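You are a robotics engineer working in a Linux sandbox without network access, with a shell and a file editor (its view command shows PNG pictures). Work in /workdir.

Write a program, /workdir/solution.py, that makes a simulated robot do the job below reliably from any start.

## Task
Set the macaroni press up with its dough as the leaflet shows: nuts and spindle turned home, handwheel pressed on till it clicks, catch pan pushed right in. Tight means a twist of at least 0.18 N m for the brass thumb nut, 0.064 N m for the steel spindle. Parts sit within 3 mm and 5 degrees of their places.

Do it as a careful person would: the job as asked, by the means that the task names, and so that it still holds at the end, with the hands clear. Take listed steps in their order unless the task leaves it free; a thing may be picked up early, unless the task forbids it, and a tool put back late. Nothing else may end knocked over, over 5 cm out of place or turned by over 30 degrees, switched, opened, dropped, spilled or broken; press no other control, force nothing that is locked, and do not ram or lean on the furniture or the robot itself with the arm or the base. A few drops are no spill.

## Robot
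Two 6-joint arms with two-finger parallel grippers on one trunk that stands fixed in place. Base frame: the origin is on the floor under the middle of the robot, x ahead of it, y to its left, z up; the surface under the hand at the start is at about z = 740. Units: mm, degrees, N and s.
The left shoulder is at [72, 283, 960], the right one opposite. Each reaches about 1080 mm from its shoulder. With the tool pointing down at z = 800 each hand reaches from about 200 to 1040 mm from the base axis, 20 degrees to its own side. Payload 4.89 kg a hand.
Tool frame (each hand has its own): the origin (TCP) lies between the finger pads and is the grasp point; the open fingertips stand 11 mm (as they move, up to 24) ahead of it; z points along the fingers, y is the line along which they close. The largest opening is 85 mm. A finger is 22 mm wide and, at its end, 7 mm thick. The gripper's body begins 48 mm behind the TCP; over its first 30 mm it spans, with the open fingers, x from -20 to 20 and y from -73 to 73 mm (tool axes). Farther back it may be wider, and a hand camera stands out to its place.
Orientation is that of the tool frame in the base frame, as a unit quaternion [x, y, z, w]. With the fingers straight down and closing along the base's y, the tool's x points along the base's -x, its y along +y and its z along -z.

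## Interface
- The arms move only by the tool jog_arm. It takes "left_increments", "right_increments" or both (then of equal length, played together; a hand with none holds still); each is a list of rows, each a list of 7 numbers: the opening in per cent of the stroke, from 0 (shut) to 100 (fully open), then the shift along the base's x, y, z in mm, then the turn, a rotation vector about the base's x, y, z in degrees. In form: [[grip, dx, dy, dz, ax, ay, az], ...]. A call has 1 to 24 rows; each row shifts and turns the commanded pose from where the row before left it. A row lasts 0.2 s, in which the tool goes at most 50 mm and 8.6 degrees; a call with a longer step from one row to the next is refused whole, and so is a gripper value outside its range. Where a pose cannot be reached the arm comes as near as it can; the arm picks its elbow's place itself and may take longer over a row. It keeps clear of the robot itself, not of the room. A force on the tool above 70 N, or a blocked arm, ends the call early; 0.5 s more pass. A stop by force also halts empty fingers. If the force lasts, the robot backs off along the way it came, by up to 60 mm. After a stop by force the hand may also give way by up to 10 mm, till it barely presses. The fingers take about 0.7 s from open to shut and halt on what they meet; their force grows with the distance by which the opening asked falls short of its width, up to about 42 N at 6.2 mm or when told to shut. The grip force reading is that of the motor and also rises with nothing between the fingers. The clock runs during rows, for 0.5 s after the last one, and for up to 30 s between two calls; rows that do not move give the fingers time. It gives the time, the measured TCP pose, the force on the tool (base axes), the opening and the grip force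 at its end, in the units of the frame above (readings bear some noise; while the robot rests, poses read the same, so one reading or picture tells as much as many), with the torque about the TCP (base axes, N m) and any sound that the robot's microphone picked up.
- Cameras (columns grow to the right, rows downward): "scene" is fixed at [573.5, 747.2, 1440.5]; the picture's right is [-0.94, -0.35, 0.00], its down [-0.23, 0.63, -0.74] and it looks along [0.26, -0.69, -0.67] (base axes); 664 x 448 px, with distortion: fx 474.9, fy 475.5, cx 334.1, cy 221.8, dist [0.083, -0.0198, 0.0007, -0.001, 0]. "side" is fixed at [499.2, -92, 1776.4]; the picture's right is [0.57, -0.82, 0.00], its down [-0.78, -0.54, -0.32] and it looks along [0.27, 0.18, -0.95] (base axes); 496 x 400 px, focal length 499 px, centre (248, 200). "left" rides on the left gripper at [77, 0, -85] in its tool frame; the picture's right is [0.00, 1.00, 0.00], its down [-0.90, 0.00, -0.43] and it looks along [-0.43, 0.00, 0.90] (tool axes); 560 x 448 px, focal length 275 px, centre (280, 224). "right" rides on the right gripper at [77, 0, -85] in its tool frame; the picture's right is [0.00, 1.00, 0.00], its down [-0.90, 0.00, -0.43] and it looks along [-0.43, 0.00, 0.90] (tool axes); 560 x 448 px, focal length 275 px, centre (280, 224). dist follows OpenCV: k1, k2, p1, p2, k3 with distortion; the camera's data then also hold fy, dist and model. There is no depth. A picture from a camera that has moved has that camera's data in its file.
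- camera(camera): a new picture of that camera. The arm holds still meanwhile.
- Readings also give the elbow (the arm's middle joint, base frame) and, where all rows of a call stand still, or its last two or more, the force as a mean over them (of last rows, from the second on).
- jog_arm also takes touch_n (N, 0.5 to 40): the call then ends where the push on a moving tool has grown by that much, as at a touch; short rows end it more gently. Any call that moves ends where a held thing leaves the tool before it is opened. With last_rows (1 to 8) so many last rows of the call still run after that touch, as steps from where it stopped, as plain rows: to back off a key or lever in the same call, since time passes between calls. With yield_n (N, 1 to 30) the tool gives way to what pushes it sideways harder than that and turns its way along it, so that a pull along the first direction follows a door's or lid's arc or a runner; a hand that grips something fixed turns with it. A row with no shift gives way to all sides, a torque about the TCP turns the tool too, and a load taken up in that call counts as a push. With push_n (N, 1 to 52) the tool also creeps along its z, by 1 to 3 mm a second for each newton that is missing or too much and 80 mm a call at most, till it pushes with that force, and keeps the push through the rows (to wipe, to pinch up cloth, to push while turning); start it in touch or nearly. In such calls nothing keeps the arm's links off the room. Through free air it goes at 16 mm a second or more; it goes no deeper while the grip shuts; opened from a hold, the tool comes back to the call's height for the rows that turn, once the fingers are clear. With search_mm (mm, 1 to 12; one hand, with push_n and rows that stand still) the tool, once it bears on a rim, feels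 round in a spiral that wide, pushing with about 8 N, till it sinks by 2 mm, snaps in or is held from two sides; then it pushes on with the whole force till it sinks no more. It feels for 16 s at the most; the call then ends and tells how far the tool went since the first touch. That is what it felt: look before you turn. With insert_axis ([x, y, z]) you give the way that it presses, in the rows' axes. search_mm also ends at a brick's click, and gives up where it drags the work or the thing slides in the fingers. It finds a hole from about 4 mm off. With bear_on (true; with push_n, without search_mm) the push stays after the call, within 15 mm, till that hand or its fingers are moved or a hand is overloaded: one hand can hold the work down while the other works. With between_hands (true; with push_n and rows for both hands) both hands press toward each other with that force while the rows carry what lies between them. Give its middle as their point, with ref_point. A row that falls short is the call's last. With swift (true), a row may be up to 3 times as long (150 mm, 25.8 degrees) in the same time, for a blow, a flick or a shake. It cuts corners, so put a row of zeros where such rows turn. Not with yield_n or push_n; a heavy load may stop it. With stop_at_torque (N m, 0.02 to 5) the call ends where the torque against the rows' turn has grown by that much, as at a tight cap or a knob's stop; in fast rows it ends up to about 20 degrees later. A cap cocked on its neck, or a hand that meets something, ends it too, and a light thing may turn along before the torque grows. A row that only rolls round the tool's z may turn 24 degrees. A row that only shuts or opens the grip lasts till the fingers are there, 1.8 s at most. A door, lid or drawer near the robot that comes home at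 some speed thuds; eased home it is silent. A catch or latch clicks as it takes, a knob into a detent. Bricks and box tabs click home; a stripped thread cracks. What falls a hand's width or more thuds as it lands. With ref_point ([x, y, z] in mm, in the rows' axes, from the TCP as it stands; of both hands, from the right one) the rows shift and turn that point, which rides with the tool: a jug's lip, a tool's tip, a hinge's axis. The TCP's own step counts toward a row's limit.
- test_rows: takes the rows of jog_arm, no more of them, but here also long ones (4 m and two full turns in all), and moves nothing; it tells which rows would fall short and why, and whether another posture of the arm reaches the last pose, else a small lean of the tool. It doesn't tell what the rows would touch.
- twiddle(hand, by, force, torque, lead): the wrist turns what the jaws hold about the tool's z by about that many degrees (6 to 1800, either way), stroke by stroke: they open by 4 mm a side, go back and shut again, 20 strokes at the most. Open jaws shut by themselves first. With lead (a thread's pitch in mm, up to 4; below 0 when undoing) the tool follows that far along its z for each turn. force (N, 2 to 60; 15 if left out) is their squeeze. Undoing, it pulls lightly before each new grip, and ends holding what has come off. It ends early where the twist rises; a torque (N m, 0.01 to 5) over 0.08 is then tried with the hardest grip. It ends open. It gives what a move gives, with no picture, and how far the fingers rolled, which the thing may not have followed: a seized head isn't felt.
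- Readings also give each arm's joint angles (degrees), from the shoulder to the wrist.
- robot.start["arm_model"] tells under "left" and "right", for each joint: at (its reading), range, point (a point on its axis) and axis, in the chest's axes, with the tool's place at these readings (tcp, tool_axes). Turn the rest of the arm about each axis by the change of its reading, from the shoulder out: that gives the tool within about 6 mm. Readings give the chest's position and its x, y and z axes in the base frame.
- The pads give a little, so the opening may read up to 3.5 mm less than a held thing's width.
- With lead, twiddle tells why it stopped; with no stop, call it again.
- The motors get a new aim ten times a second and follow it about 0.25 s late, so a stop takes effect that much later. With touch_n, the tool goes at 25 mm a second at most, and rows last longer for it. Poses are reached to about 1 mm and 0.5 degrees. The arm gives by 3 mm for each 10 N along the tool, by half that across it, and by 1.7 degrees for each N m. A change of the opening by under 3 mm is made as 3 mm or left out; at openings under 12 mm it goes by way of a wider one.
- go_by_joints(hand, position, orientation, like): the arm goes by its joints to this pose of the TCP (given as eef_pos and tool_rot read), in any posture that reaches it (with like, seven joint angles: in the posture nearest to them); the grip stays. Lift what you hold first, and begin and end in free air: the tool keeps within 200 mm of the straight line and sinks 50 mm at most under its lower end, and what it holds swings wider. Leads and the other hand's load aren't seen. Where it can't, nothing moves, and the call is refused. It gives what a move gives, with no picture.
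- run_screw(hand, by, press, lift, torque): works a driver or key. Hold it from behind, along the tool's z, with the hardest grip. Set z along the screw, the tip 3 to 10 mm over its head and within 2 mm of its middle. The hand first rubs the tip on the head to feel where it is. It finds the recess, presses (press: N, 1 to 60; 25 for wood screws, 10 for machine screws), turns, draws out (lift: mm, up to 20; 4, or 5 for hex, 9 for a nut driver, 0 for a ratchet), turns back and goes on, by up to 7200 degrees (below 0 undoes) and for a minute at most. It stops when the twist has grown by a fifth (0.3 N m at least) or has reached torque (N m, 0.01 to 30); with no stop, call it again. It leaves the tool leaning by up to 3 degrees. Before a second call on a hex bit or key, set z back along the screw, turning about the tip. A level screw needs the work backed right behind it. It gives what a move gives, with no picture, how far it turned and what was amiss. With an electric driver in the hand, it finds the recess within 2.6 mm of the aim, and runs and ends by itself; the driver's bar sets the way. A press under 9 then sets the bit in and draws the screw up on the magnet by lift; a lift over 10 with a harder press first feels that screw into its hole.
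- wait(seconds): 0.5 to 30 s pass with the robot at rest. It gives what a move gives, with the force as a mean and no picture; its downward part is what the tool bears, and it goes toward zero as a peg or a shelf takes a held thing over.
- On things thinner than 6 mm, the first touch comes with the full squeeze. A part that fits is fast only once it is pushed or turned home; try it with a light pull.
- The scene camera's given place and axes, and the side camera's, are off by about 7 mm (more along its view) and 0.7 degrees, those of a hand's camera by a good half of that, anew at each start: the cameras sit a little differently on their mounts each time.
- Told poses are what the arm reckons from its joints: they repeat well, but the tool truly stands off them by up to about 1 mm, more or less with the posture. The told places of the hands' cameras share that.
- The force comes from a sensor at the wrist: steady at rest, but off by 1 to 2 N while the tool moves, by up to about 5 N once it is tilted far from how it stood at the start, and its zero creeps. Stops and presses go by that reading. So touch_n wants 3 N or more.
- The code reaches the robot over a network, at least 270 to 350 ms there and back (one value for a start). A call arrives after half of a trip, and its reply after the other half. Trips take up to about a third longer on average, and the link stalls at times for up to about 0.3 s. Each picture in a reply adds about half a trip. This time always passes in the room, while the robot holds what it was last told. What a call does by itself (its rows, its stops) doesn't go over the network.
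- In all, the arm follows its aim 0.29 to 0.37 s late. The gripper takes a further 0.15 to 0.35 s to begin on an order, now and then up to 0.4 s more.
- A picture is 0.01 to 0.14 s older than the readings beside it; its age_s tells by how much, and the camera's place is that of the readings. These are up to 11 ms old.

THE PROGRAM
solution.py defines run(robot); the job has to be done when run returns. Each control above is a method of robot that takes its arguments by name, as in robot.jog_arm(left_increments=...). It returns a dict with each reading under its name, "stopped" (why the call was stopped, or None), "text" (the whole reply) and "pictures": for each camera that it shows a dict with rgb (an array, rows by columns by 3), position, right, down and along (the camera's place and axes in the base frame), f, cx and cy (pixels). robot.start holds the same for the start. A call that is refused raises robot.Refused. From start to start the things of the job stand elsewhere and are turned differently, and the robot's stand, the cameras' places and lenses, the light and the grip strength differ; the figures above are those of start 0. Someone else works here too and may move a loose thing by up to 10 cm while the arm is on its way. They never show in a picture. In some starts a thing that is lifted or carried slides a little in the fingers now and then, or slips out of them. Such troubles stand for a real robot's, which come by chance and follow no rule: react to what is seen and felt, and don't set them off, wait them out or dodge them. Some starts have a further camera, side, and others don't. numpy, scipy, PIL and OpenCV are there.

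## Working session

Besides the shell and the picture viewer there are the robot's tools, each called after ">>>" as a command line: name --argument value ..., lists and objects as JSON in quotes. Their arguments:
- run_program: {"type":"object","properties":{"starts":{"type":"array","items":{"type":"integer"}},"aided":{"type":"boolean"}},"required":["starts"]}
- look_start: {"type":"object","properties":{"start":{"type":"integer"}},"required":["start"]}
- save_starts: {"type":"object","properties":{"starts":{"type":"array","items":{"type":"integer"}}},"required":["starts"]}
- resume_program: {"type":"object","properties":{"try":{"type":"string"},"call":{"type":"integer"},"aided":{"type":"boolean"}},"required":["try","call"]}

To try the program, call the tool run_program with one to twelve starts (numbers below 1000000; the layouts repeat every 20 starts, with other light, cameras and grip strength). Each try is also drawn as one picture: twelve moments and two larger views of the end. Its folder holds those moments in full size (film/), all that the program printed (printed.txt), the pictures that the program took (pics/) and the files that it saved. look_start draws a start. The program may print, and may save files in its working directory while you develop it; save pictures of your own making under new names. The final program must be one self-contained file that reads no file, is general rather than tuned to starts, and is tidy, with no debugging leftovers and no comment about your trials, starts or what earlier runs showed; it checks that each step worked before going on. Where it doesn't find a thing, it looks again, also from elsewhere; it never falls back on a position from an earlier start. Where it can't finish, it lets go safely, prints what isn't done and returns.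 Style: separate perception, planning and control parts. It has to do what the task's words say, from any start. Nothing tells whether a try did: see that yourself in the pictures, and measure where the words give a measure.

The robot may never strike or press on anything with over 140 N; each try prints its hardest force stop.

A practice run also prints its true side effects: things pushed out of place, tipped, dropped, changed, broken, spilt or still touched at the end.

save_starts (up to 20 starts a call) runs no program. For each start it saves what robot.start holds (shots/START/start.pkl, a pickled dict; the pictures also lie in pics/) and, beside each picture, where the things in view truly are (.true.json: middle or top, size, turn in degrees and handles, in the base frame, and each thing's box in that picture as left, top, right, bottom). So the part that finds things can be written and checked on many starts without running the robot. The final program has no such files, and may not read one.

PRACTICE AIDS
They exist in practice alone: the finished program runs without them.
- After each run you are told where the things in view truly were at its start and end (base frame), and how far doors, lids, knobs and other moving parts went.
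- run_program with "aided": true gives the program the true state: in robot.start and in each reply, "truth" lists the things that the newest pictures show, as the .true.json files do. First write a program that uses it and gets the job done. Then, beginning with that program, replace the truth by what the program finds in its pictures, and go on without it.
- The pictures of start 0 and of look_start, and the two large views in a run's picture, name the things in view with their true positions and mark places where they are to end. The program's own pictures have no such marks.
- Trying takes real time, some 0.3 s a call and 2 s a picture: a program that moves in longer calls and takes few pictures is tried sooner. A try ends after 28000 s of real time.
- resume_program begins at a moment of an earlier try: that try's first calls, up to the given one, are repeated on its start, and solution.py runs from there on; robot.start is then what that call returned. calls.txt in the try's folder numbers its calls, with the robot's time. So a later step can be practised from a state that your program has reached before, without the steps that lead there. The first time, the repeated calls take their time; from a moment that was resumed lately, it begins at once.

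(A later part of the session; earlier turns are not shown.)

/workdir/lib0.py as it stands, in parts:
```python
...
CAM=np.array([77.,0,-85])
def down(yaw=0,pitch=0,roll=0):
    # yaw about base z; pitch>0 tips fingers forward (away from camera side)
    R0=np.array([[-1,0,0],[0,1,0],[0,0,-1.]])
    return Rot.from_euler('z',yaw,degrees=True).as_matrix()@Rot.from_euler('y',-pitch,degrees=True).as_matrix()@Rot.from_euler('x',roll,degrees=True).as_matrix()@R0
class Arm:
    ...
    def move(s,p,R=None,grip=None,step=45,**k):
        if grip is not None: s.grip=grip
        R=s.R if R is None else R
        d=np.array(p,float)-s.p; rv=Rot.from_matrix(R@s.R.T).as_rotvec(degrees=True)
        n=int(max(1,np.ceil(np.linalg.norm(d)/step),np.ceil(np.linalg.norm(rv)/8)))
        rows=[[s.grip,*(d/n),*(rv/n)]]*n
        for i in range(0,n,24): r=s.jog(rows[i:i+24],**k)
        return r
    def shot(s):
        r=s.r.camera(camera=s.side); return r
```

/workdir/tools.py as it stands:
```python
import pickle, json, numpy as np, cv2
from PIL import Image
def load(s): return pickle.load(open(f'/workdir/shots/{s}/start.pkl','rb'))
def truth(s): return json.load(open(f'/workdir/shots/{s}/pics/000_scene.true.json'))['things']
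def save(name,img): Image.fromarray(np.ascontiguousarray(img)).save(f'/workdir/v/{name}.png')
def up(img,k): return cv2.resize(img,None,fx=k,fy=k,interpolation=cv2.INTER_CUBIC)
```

>>> run_program --starts '[4]' --aided true

```text
start 4: the program ran to its end; ended at 16 s after 11 calls; force stops 0; side effects: none; picture: runs/002_start4/film.png
truly, at the start (base frame, mm): red press stand middle [653.0, 44.0, 837.0], turned -97.0 degrees; brass macaroni die middle [610.0, 215.0, 757.0], turned -90.0 degrees; steel barrel middle [798.0, 233.0, 786.0], turned 90.0 degrees; pasta dough middle [655.0, 413.0, 764.0], turned -7.0 degrees; white plunger middle [692.0, 215.0, 763.0], turned -90.0 degrees; red press bridge middle [562.0, -217.0, 755.0], turned 138.0 degrees; steel catch pan middle [790.0, 372.0, 756.0], turned 180.0 degrees; brass thumb nut middle [697.0, -165.0, 757.0], turned 37.0 degrees; brass thumb nut middle [680.0, -280.0, 757.0], turned 21.0 degrees; steel spindle middle [770.0, -265.0, 792.0], turned -90.0 degrees; black handwheel middle [780.0, -117.0, 762.0], turned -173.0 degrees; fittings board middle [690.0, -210.0, 759.0], turned -90.0 degrees; dough board middle [690.0, 260.0, 744.0], turned -90.0 degrees; red napkin middle [669.0, -509.0, 758.0], its own corners [[664.0, -594.0, 741.0], [582.0, -475.0, 741.0], [612.0, -463.0, 741.0], [768.0, -476.0, 741.0]], 29% lying open; press leaflet middle [969.0, 229.0, 873.0], turned -86.0 degrees; blue t-shirt middle [698.0, 604.0, 784.0], its own corners (two of the hem, then the upper outer ends) [[809.0, 608.0, 743.0], [695.0, 605.0, 741.0], [798.0, 675.0, 741.0], [773.0, 545.0, 741.0]], the middle of its top edge [575.0, 636.0, 743.0], 12% lying open
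truly, at the end (base frame, mm): red press stand middle [653.0, 44.0, 837.0], turned -97.0 degrees; brass macaroni die middle [610.0, 215.0, 757.0], turned -90.0 degrees; steel barrel middle [798.0, 233.0, 786.0], turned 90.0 degrees; pasta dough middle [655.0, 413.0, 764.0], turned -7.0 degrees; white plunger middle [692.0, 215.0, 763.0], turned -90.0 degrees; red press bridge middle [562.0, -217.0, 755.0], turned 138.0 degrees; steel catch pan middle [790.0, 372.0, 756.0], turned 180.0 degrees; brass thumb nut middle [697.0, -165.0, 757.0], turned 37.0 degrees; brass thumb nut middle [680.0, -280.0, 757.0], turned 21.0 degrees; steel spindle middle [770.0, -265.0, 792.0], turned -90.0 degrees; black handwheel middle [780.0, -117.0, 762.0], turned -173.0 degrees; fittings board middle [690.0, -210.0, 759.0], turned -90.0 degrees; dough board middle [690.0, 260.0, 744.0], turned -90.0 degrees; red napkin middle [669.0, -509.0, 758.0], its own corners [[664.0, -594.0, 741.0], [582.0, -475.0, 741.0], [612.0, -463.0, 741.0], [768.0, -476.0, 741.0]], 29% lying open; blue t-shirt middle [698.0, 604.0, 784.0], its own corners (two of the hem, then the upper outer ends) [[809.0, 608.0, 743.0], [695.0, 605.0, 741.0], [798.0, 675.0, 741.0], [773.0, 545.0, 741.0]], the middle of its top edge [575.0, 636.0, 743.0], 12% lying open; press leaflet middle [969.0, 229.0, 873.0], turned -86.0 degrees
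 837.0], 'size': [190.0, 160.0, 195.0], 'yaw': -97.0, 'tilt': 0, 'foot_top_z': [740.0, 935.0]}, {'name': 'brass macaroni die', 'centre': [610.0, 215.0, 757.0], 'size': [53.0, 53.0, 16.0], 'yaw': -90.0, 'tilt': 0, 'foot_top_z': [749.0, 765.0]}, {'name': 'steel barrel', 'centre': [798.0, 233.0, 786.0], 'size': [60.0, 60.0, 75.0], 'yaw': 90.0, 'tilt': 0, 'foot_top_z': [749.0, 824.0]}, {'name': 'pasta dough', 'centre': [655.0, 413.0, 764.0], 'size': [48.0, 48.0, 55.0], 'yaw': -7.0, 'tilt': 87, 'foot_top_z': [735.0, 793.0]}, {'name': 'white plunger', 'centre': [692.0, 215.0, 763.0], 'size': [52.0, 52.0, 29.0], 'yaw': -90.0, 'tilt': 0, 'foot_top_z': [749.0, 778.0]}, {'name': 'red press bridge', 'centre': [562.0, -217.0, 755.0], 'size': [160.0, 30.0, 14.0], 'yaw': 138.0, 'tilt': 7, 'foot_top_z': [740.0, 770.0]}, {'name': 'steel catch pan', 'centre': [790.0, 372.0, 756.0], 'size': [70.0, 105.0, 20.0], 'yaw': 180.0, 'tilt': 11, 'foot_top_z': [736.0, 776.0]}, {'name': 'brass thumb nut', 'centre': [697.0, -165.0, 757.0], 'size': [28.0, 28.0, 16.0], 'yaw': 37.0, 'tilt': 0, 'foot_top_z': [749.0, 765.0]}, {'name': 'brass thumb nut', 'centre': [680.0, -280.0, 757.0], 'size': [28.0, 28.0, 16.0], 'yaw': 21.0, 'tilt': 0, 'foot_top_z': [749.0, 765.0]}, {'name': 'steel spindle', 'centre': [770.0, -265.0, 792.0], 'size': [21.0, 24.0, 87.0], 'yaw': -90.0, 'tilt': 0, 'foot_top_z': [749.0, 836.0]}, {'name': 'black handwheel', 'centre': [780.0, -117.0, 762.0], 'size': [56.0, 56.0, 26.0], 'yaw': -173.0, 'tilt': 0, 'foot_top_z': [749.0, 775.0]}, {'name': 'press leaflet', 'centre': [969.0, 229.0, 873.0], 'size': [420.0, 193.0, 265.0], 'yaw': -86.0, 'tilt': 0, 'foot_top_z': [740.0, 1005.0]}, {'name': 'fittings board', 'centre': [690.0, -210.0, 759.0], 'size': [190.0, 240.0, 39.0], 'yaw': -90.0, 'tilt':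 0, 'foot_top_z': [740.0, 779.0]}, {'name': 'dough board', 'centre': [690.0, 260.0, 744.0], 'size': [190.0, 240.0, 9.0], 'yaw': -90.0, 'tilt': 0, 'foot_top_z': [740.0, 749.0]}, {'name': 'red napkin', 'centre': [669.0, -509.0, 758.0], 'corners': [[582.0, -475.0, 741.0], [652.0, -605.0, 745.0], [781.0, -477.0, 750.0], [701.0, -416.0, 771.0]], 'top_z': 797.0, 'own_corners': [[664.0, -594.0, 741.0], [582.0, -475.0, 741.0], [612.0, -463.0, 741.0], [768.0, -476.0, 741.0]], 'lies_open': 0.29}]
leaf1 [943. 330. 973.] [943.3 329.9 972.1] None []
leaf2 [943. 130. 973.] [942.8 129.7 972.5] None []
leaf3 [896. 130. 895.] [895.9 129.8 894.6] None []
leaf4 [896. 330. 895.] [895.6 330.6 895. ] None []
```

```bash
cd /workdir; ls -R runs/002_start4; cat runs/002_start4/calls.txt; head -c 2500 runs/002_start4/printed.txt; ls; python3 -c "
from tools import *
import glob
o=pickle.load(open(glob.glob('**/ex1.pkl',recursive=True)[0],'rb'))
save('a',up(np.vstack([np.hstack([o['leaf1']['rgb'][:330],o['leaf2']['rgb'][:330]]),np.hstack([o['leaf4']['rgb'][:330],o['leaf3']['rgb'][:330]])]),1.7))
"
```

```text
runs/002_start4:
calls.txt
ex1.pkl
film
film.png
pics
printed.txt
solution.py

runs/002_start4/film:
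00_0s.png
01_0s.png
02_5s.png
03_5s.png
04_5s.png
05_5s.png
06_12s.png
07_12s.png
08_12s.png
09_12s.png
10_16s.png
11_16s.png

runs/002_start4/pics:
000_left.json
000_left.png
000_right.json
000_right.png
000_scene.json
000_scene.png
000_side.json
000_side.png
002_left.json
002_left.png
004_left.json
004_left.png
007_left.json
007_left.png
009_left.json
009_left.png
012_left.json
012_left.png
1 2.3 s jog_arm
2 2.7 s camera
3 4.8 s jog_arm
4 5.1 s camera
5 7.4 s jog_arm
6 7.8 s camera
7 9.6 s jog_arm
8 10.0 s camera
9 12.3 s jog_arm
10 12.8 s camera
11 15.7 s jog_arm
<class 'list'>
dict_keys(['red press stand', 'brass macaroni die', 'steel barrel', 'pasta dough', 'white plunger', 'red press bridge', 'steel catch pan', 'brass thumb nut', 'steel spindle', 'black handwheel', 'fittings board', 'dough board', 'red napkin', 'press leaflet', 'blue t-shirt'])
leaf [ 843.  230. 1020.] [ 842.7  229.9 1020.1] None []
time_s: 2.3
left_eef_pos: [842.7, 229.9, 1020.1]
left_tool_rot: [-0.001, 0.977, 0.001, 0.215]
left_contact_force: [0.5, -1.7, 0.9]
left_moment: [0.18, 0.13, 0.09]
left_gripper_width: 85.0
left_finger_force: 0.1
left_joint angles: [4.7, 32.8, 0.0, 74.9, 132.4, 92.1, 4.4]
left_elbow: [289.1, 393.9, 1317.0]
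right_eef_pos: [615.4, -245.0, 1038.0]
right_tool_rot: [-0.001, 1.0, 0.0, 0.001]
right_contact_force: [-0.2, -0.5, -0.2]
right_moment: [0.06, -0.02, -0.01]
right_gripper_width: 85.0
right_finger_force: 0.2
right_joint angles: [4.2, 11.8, 0.0, 92.5, 104.3, 90.0, 4.1]
right_elbow: [146.1, -407.0, 1375.9]
left joints allow a turn about the tool's z of: [180.0, -170.0]
chest position: [-0.1, 0.1, 959.9]
chest axes: [[1.0, -0.0001, 0.0002], [0.0001, 1.0, 0.0], [-0.0002, 0.0, 1.0]]
dict_keys(['stopped', 'text', 'time_s', 'left_eef_pos', 'left_tool_rot', 'left_contact_force', 'left_moment', 'left_gripper_width', 'left_finger_force', 'left_joint angles', 'left_elbow', 'right_eef_pos', 'right_tool_rot', 'right_contact_force', 'right_moment', 'right_gripper_width', 'right_finger_force', 'right_joint angles', 'right_elbow', "left joints allow a turn about the tool's z of", 'chest position', 'chest axes', 'truth', 'pictures'])
taken
dict_keys(['stopped', 'text', 'taken', 'truth', 'pictures'])
[{'name': 'red press stand', 'centre': [653.0, 44.0, 837.0], 'size': [190.0, 160.0, 195.0], 'yaw': -97.0, 'tilt': 0, 'foot_top_z': [740.0, 935.0]}, {'name': 'brass macaroni die', 'centre': [610.0, 215.0, 757.0], 'size': [53.0, 53.0, 16.0], 'yaw': -90.0, 'tilt': 0, 'foot_top_z': [749.0, 765.0]}, {'name': 'steel barrel', 'centre': [798.0, 233.0, 786.0], 'size': [60.0, 60.0, 75.0], 'yaw': 90.0, 'tilt': 0, 'foot_top_z': [749.0, 824.0]}, {'name': 'pasta dough', 'centre': [655.0, 413.0, 764.0], 'size': [48.0, 48.0, 55.0], 'yaw': -7.0, 'tilt': 87, 'foot_top_z': [735.0, 793.0]}, {'name': 'white plunger', 'centre': [692.0, 215.0, 763.0], 'size': [52.0, 52.0, 29.0], 'yaw': -90.0, 'tilt': 0, 'foot_top_z': [749.0, 778.0]}, {'name': 'red press bridge', 'centre': [562.0, -217.0, 755.0], 'size': [160.0, 30.0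, 14.0], 'yaw': 138.0, 'tilt': 7, 'foot_top_z': explore1.py
lib0.py
pics
runs
shots
solution.py
start0
tools.py
v
```

View /workdir/v/a.png

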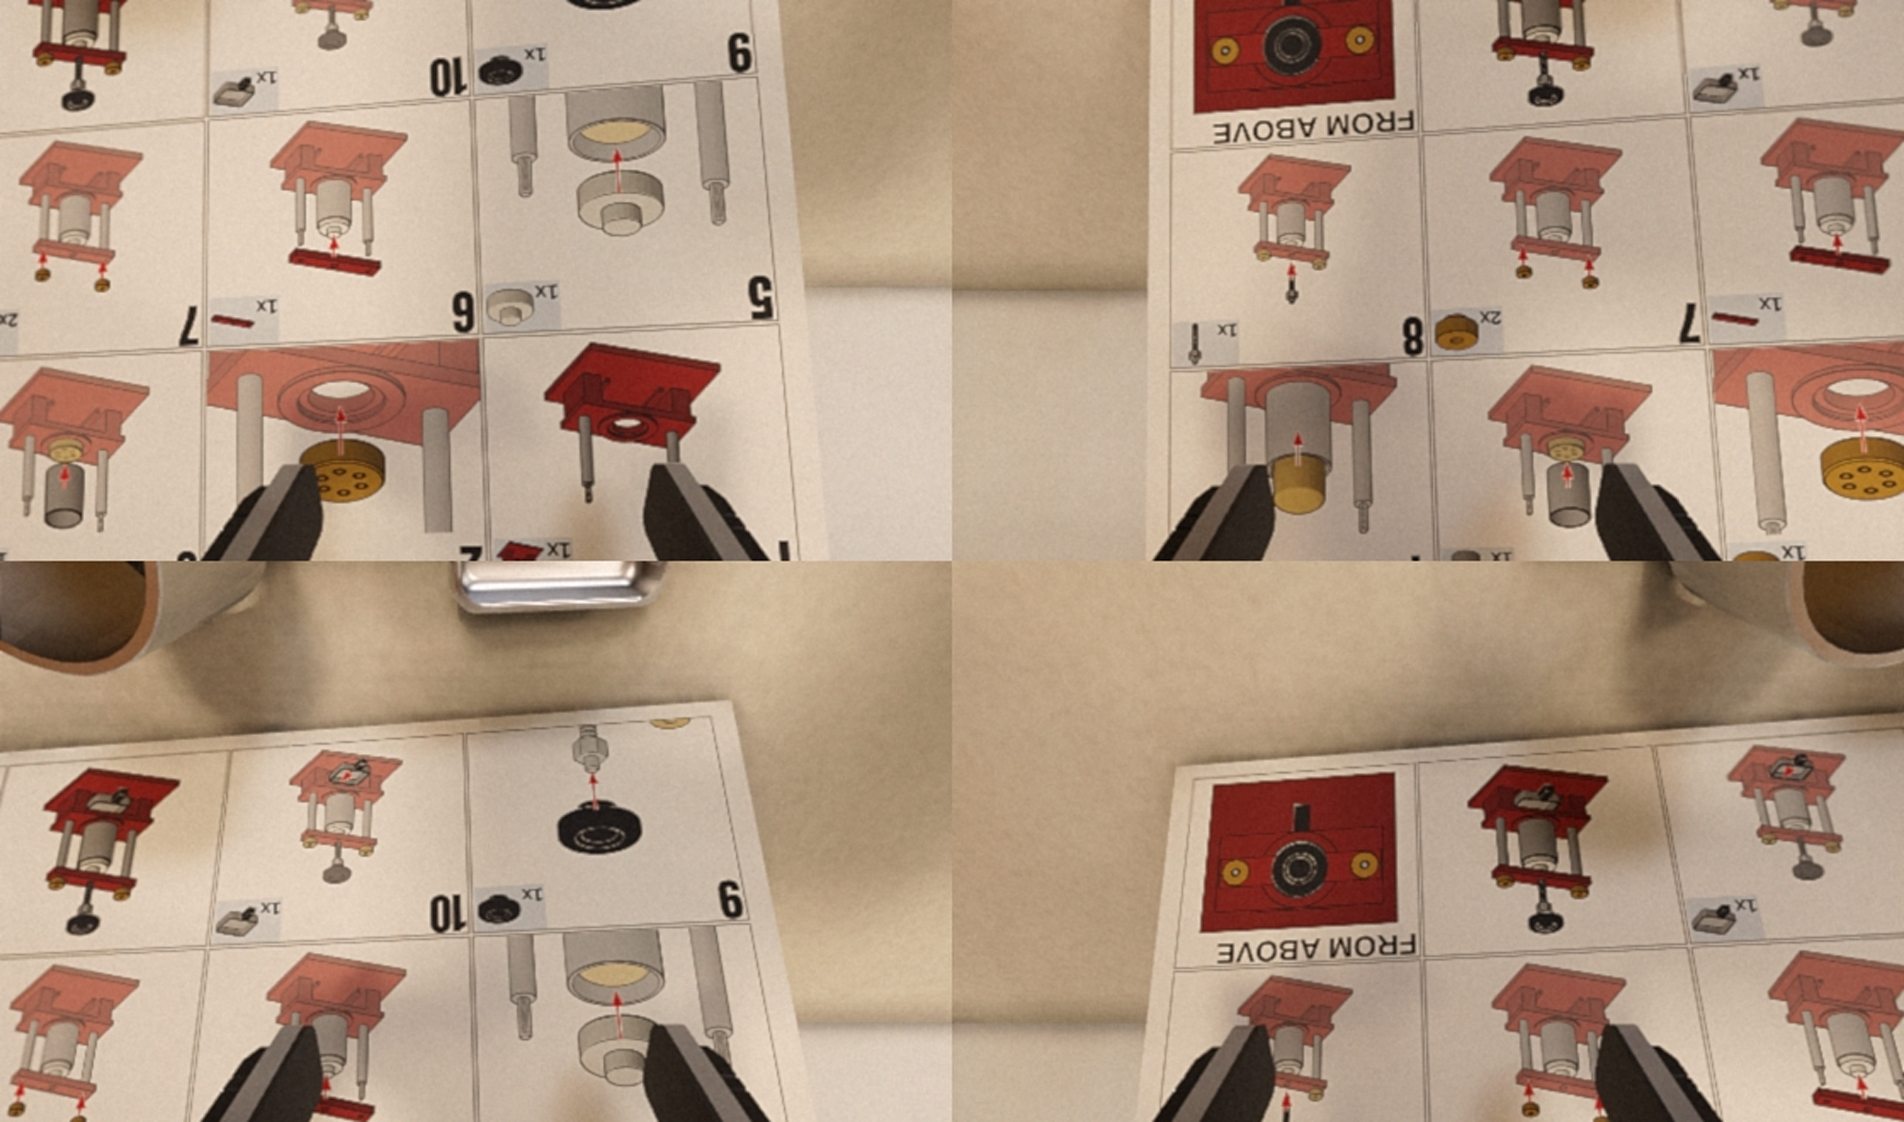

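```bash
cd /workdir; python3 -c "
from tools import *
o=pickle.load(open('runs/002_start4/ex1.pkl','rb'))
def c(n,x,y,w=130,h=130): return cv2.resize(o[n]['rgb'][max(y,0):max(y,0)+h,x:x+w][::-1,::-1],(480,480),interpolation=cv2.INTER_LANCZOS4)
t=[c('leaf1',300,190),c('leaf1',135,190),c('leaf2',295,205),c('leaf2',140,205),
c('leaf1',300,35),c('leaf1',135,55),c('leaf2',290,60),c('leaf2',130,75),
c('leaf4',285,90),c('leaf4',135,95),c('leaf3',285,105),c('leaf3',140,110)]
save('a',np.vstack([np.hstack(t[i*4:i*4+4]) for i in range(3)]))
"
```

```text
(no output)
```

View /workdir/v/a.png

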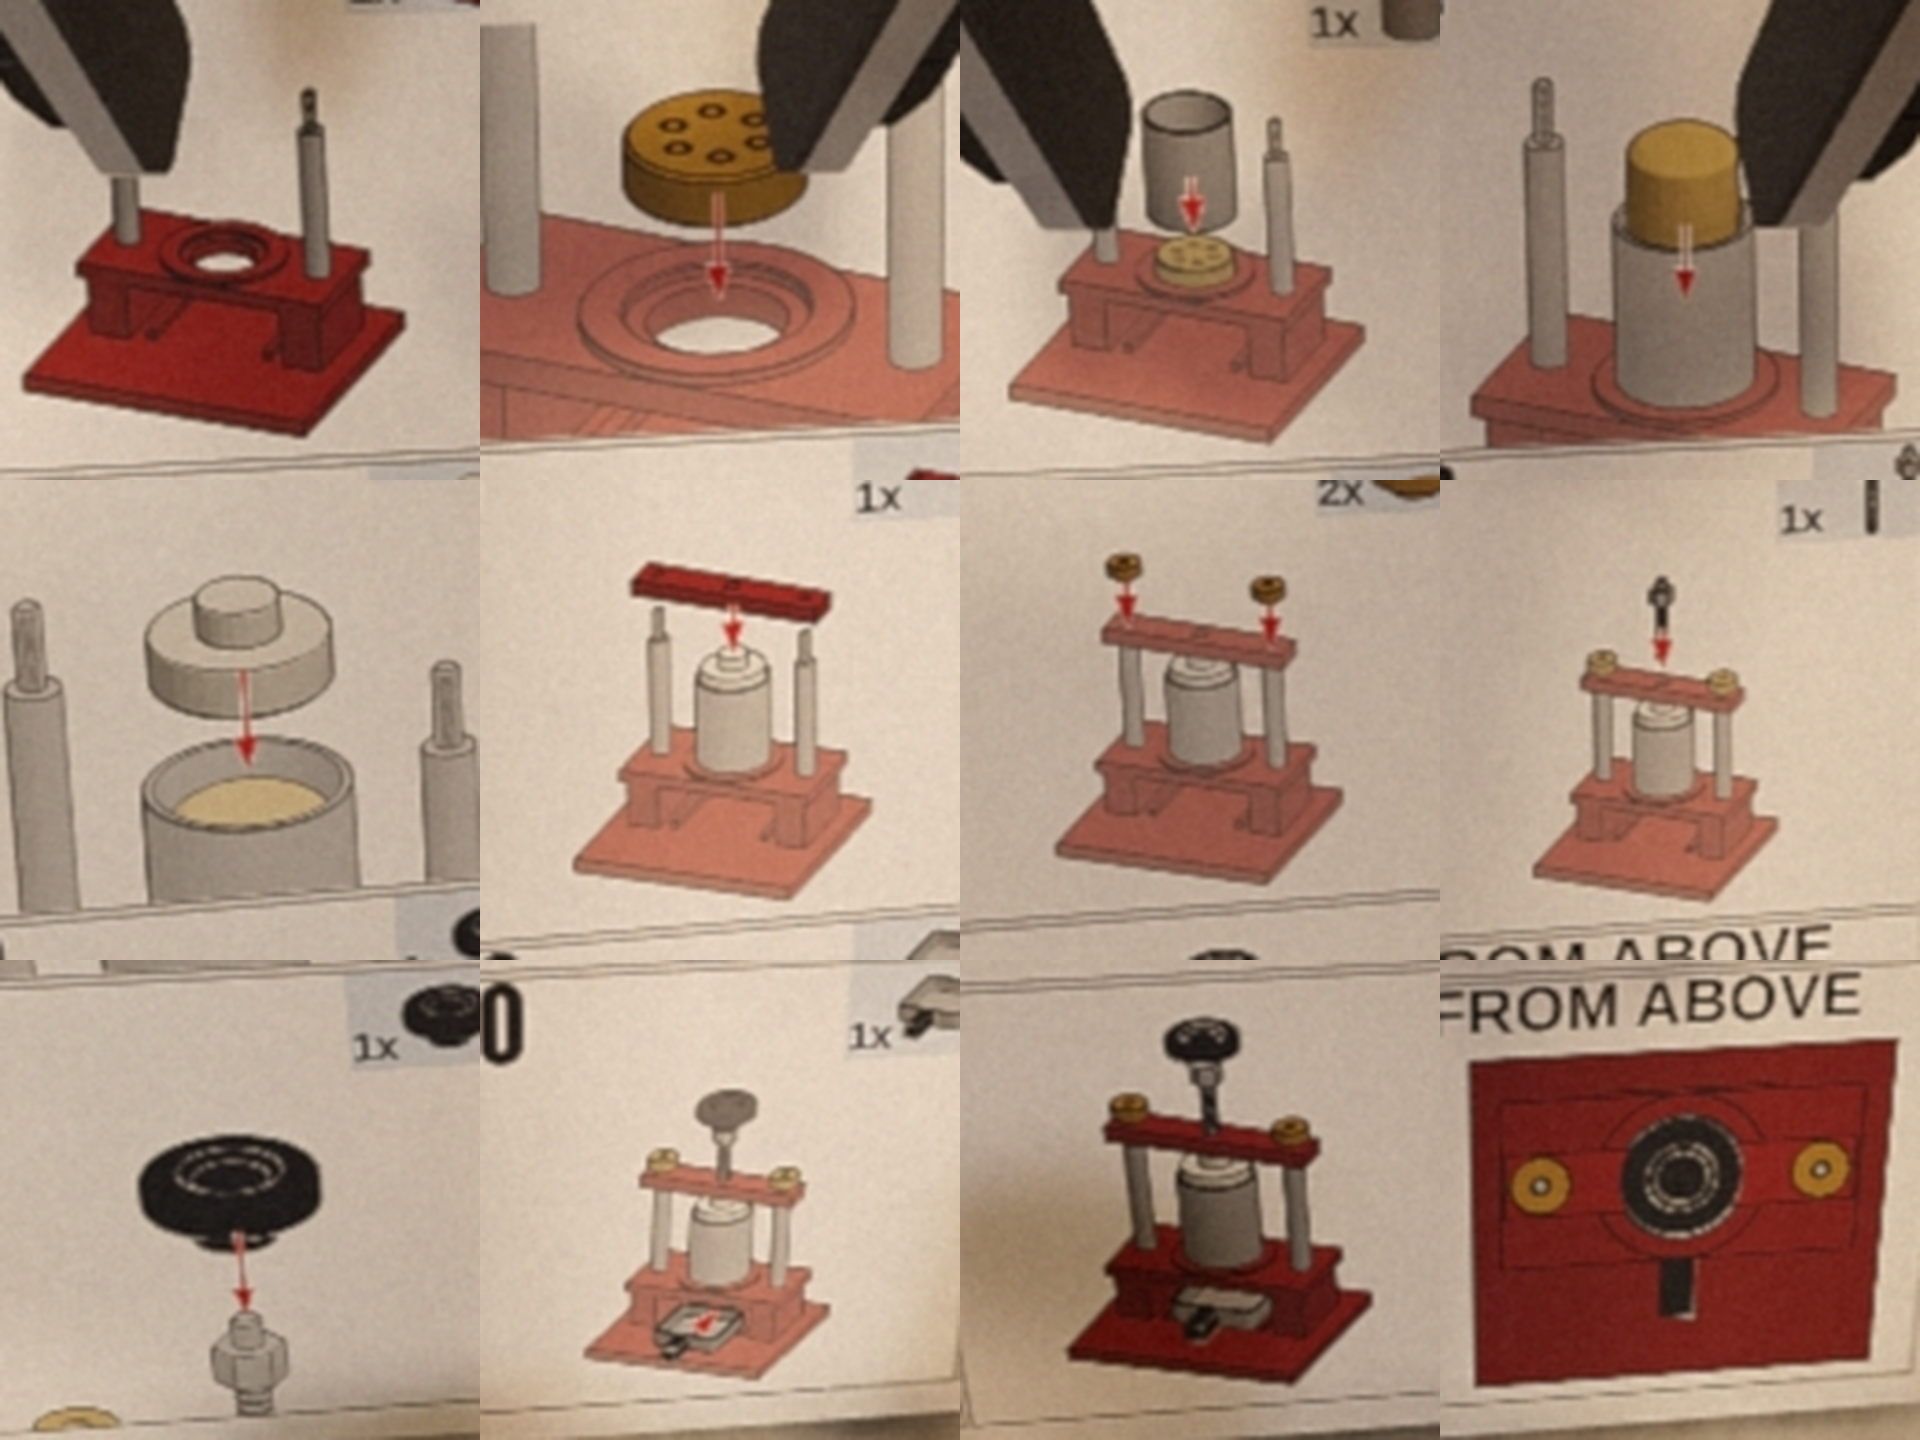

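```bash
cd /workdir; cat > explore2.py <<'EOF'
def run(robot):
    sh={'last':robot.start}
    L=Arm(robot,'left',sh); Rr=Arm(robot,'right',sh)
    T={t['name'].split()[-1]:t for t in robot.start['truth']}
    out={}
    def look(a,name,target,dist,yaw,pitch,off=0):
        R=down(yaw,pitch)
        al=R@np.array([-0.43+off,0,0.903]); al/=np.linalg.norm(al)
        p=np.array(target)-al*dist-R@CAM
        r=a.move(p,R)
        print(name,p.round(),(a.p-p).round(1),r['stopped'])
        c=a.shot(); out[name]=dict(c['pictures'][a.side],p=a.p,R=a.R,side=a.side)
    L.move([560,330,1020]); Rr.move([560,-300,1020])
    s=np.array(T['stand']['centre'])
    look(L,'stand_top',s+[25,0,-30],290,0,-25,0.1)
    look(L,'stand_a',s+[25,0,-30],290,0,0,0.1)
    look(L,'stand_b',s+[25,0,-30],290,40,0,0.1)
    look(L,'stand_c',s+[25,0,-30],290,-60,0,0.1)
    L.move([500,100,1020],down(0,20))
    look(L,'stand_f1',s+[25,0,-20],260,0,25,0.1)
    look(L,'stand_f2',s+[25,0,-50],230,-7,45,0.1)
    L.move([480,100,1000],down(0,20))
    L.move([600,250,950],down())
    for n in ('die','plunger','dough','barrel','pan'):
        c=np.array(T[n]['centre']); L.move([*L.p[:2],930])
        d=190 if n in('barrel','pan') else 170
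        look(L,n+'_a',c,d,0,0,0.1)
        look(L,n+'_b',c,d,-60,0,0.1)
    L.move([600,250,950],down())
    c=np.array(T['dough']['centre'])
    look(L,'dough_c',c,170,80,0,0.1)
    L.move([560,330,1020],down())
    for n in ('bridge','nut','spindle','handwheel'):
        c=np.array(T[n]['centre']); Rr.move([*Rr.p[:2],950])
        look(Rr,n+'_a',c,180,0,0,0.1)
        if n!='handwheel': look(Rr,n+'_b',c,180,0,25,0.1)
        else: look(Rr,n+'_b',c,180,40,10,0.1)
    Rr.move([*Rr.p[:2],980])
    pickle.dump(out,open('ex2.pkl','wb'))
EOF
cat lib0.py explore2.py > solution.py
```

```text
(no output)
```

>>> run_program --starts '[4]' --aided true

```text
start 4: the program ran to its end; ended at 109 s after 67 calls; force stops 0; side effects: none; picture: runs/003_start4/film.png
truly, at the start (base frame, mm): red press stand middle [653.0, 44.0, 837.0], turned -97.0 degrees; brass macaroni die middle [610.0, 215.0, 757.0], turned -90.0 degrees; steel barrel middle [798.0, 233.0, 786.0], turned 90.0 degrees; pasta dough middle [655.0, 413.0, 764.0], turned -7.0 degrees; white plunger middle [692.0, 215.0, 763.0], turned -90.0 degrees; red press bridge middle [562.0, -217.0, 755.0], turned 138.0 degrees; steel catch pan middle [790.0, 372.0, 756.0], turned 180.0 degrees; brass thumb nut middle [697.0, -165.0, 757.0], turned 37.0 degrees; brass thumb nut middle [680.0, -280.0, 757.0], turned 21.0 degrees; steel spindle middle [770.0, -265.0, 792.0], turned -90.0 degrees; black handwheel middle [780.0, -117.0, 762.0], turned -173.0 degrees; fittings board middle [690.0, -210.0, 759.0], turned -90.0 degrees; dough board middle [690.0, 260.0, 744.0], turned -90.0 degrees; red napkin middle [669.0, -509.0, 758.0], its own corners [[664.0, -594.0, 741.0], [582.0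, -475.0, 741.0], [612.0, -463.0, 741.0], [768.0, -476.0, 741.0]], 29% lying open; press leaflet middle [969.0, 229.0, 873.0], turned -86.0 degrees; blue t-shirt middle [698.0, 604.0, 784.0], its own corners (two of the hem, then the upper outer ends) [[809.0, 608.0, 743.0], [695.0, 605.0, 741.0], [798.0, 675.0, 741.0], [773.0, 545.0, 741.0]], the middle of its top edge [575.0, 636.0, 743.0], 12% lying open
truly, at the end (base frame, mm): red press stand middle [653.0, 44.0, 837.0], turned -97.0 degrees; brass macaroni die middle [610.0, 215.0, 757.0], turned -90.0 degrees; steel barrel middle [798.0, 233.0, 786.0], turned 90.0 degrees; pasta dough middle [655.0, 413.0, 764.0], turned -7.0 degrees; white plunger middle [692.0, 215.0, 763.0], turned -90.0 degrees; red press bridge middle [562.0, -217.0, 755.0], turned 138.0 degrees; steel catch pan middle [790.0, 372.0, 756.0], turned 180.0 degrees; brass thumb nut middle [697.0, -165.0, 757.0], turned 37.0 degrees; brass thumb nut middle [680.0, -280.0, 757.0], turned 21.0 degrees; steel spindle middle [770.0, -265.0, 792.0], turned -90.0 degrees; black handwheel middle [780.0, -117.0, 762.0], turned -173.0 degrees; fittings board middle [690.0, -210.0, 759.0], turned -90.0 degrees; dough board middle [690.0, 260.0, 744.0], turned -90.0 degrees; blue t-shirt middle [698.0, 604.0, 784.0], its own corners (two of the hem, then the upper outer ends) [[809.0, 608.0, 743.0], [695.0, 605.0, 741.0], [798.0, 675.0, 741.0], [773.0, 545.0, 741.0]], the middle of its top edge [575.0, 636.0, 743.0], 12% lying open; press leaflet middle [969.0, 229.0, 873.0], turned -86.0 degrees
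stand_top [737.  44. 986.] [-0.5  0.1 -0.7] None
stand_a [655.  44. 994.] [0.9 0.6 1.4] None
stand_b [661.  30. 994.] [-1.3 -0.4 -0.2] None
stand_c [667.  64. 994.] [ 0.7 -0.   0.1] None
stand_f1 [600.  44. 956.] [ 0.2 -0.4  0.2] None
stand_f2 [585.  55. 878.] [0.4 0.1 0.5] None
die_a [629. 215. 832.] [ 0.1 -0.1  0.1] None
die_b [619. 199. 832.] [-0.   0.3 -0.1] None
plunger_a [711. 215. 838.] [ 0.7  0.1 -1. ] None
plunger_b [701. 199. 838.] [-0.6  0.4  0. ] None
dough_a [674. 413. 839.] [-0.6  0.2  0.3] None
dough_b [664. 397. 839.] [-0.4  0.2 -0.1] None
barrel_a [810. 233. 879.] [ 0.1 -0.3 -0.6] None
barrel_b [804. 223. 879.] [-0.1  1.   0.6] None
pan_a [802. 372. 849.] [ 0.2 -1.1 -0.7] None
pan_b [796. 362. 849.] [-0.3  1.2  0. ] None
dough_c [658. 431. 839.] [ 0.9  0.3 -0.8] None
bridge_a [ 577. -217.  839.] [-0.6  0.2 -0.1] None
bridge_b [ 540. -217.  838.] [ 0.6 -0.3  0.7] None
nut_a [ 695. -280.  841.] [-0.1  0.4 -0.8] None
nut_b [ 658. -280.  840.] [ 0.5 -0.4  0.2] None
spindle_a [ 785. -265.  876.] [ 0.3  0.  -0.4] None
spindle_b [ 748. -265.  875.] [-0.5 -0.3  0.1] None
handwheel_a [ 795. -117.  846.] [ 0.3 -1.2  0.5] None
handwheel_b [ 780. -117.  847.] [ 0.5  0.4 -0.4] None
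```

```bash
cd /workdir; python3 -c "
from tools import *
o=pickle.load(open('runs/003_start4/ex2.pkl','rb'))
def c(n,x=130,y=50,w=300,h=300,S=630): return cv2.resize(o[n]['rgb'][y:y+h,x:x+w][::-1,::-1],(S,S),interpolation=cv2.INTER_LANCZOS4)
t=[c(n) for n in ['stand_top','stand_a','stand_b','stand_c','stand_f1','stand_f2']]
save('a',np.vstack([np.hstack(t[i*3:i*3+3]) for i in range(2)]))
ns=[n for n in o if not n.startswith('stand')]
t=[c(n,200,110,160,160,390) if not n.startswith(('pan','bridge','barrel','spindle')) else c(n,170,80,220,220,390) for n in ns]; t.append(t[0]*0)
save('b',np.vstack([np.hstack(t[i*5:i*5+5]) for i in range(4)]))
"
```

```text
(no output)
```

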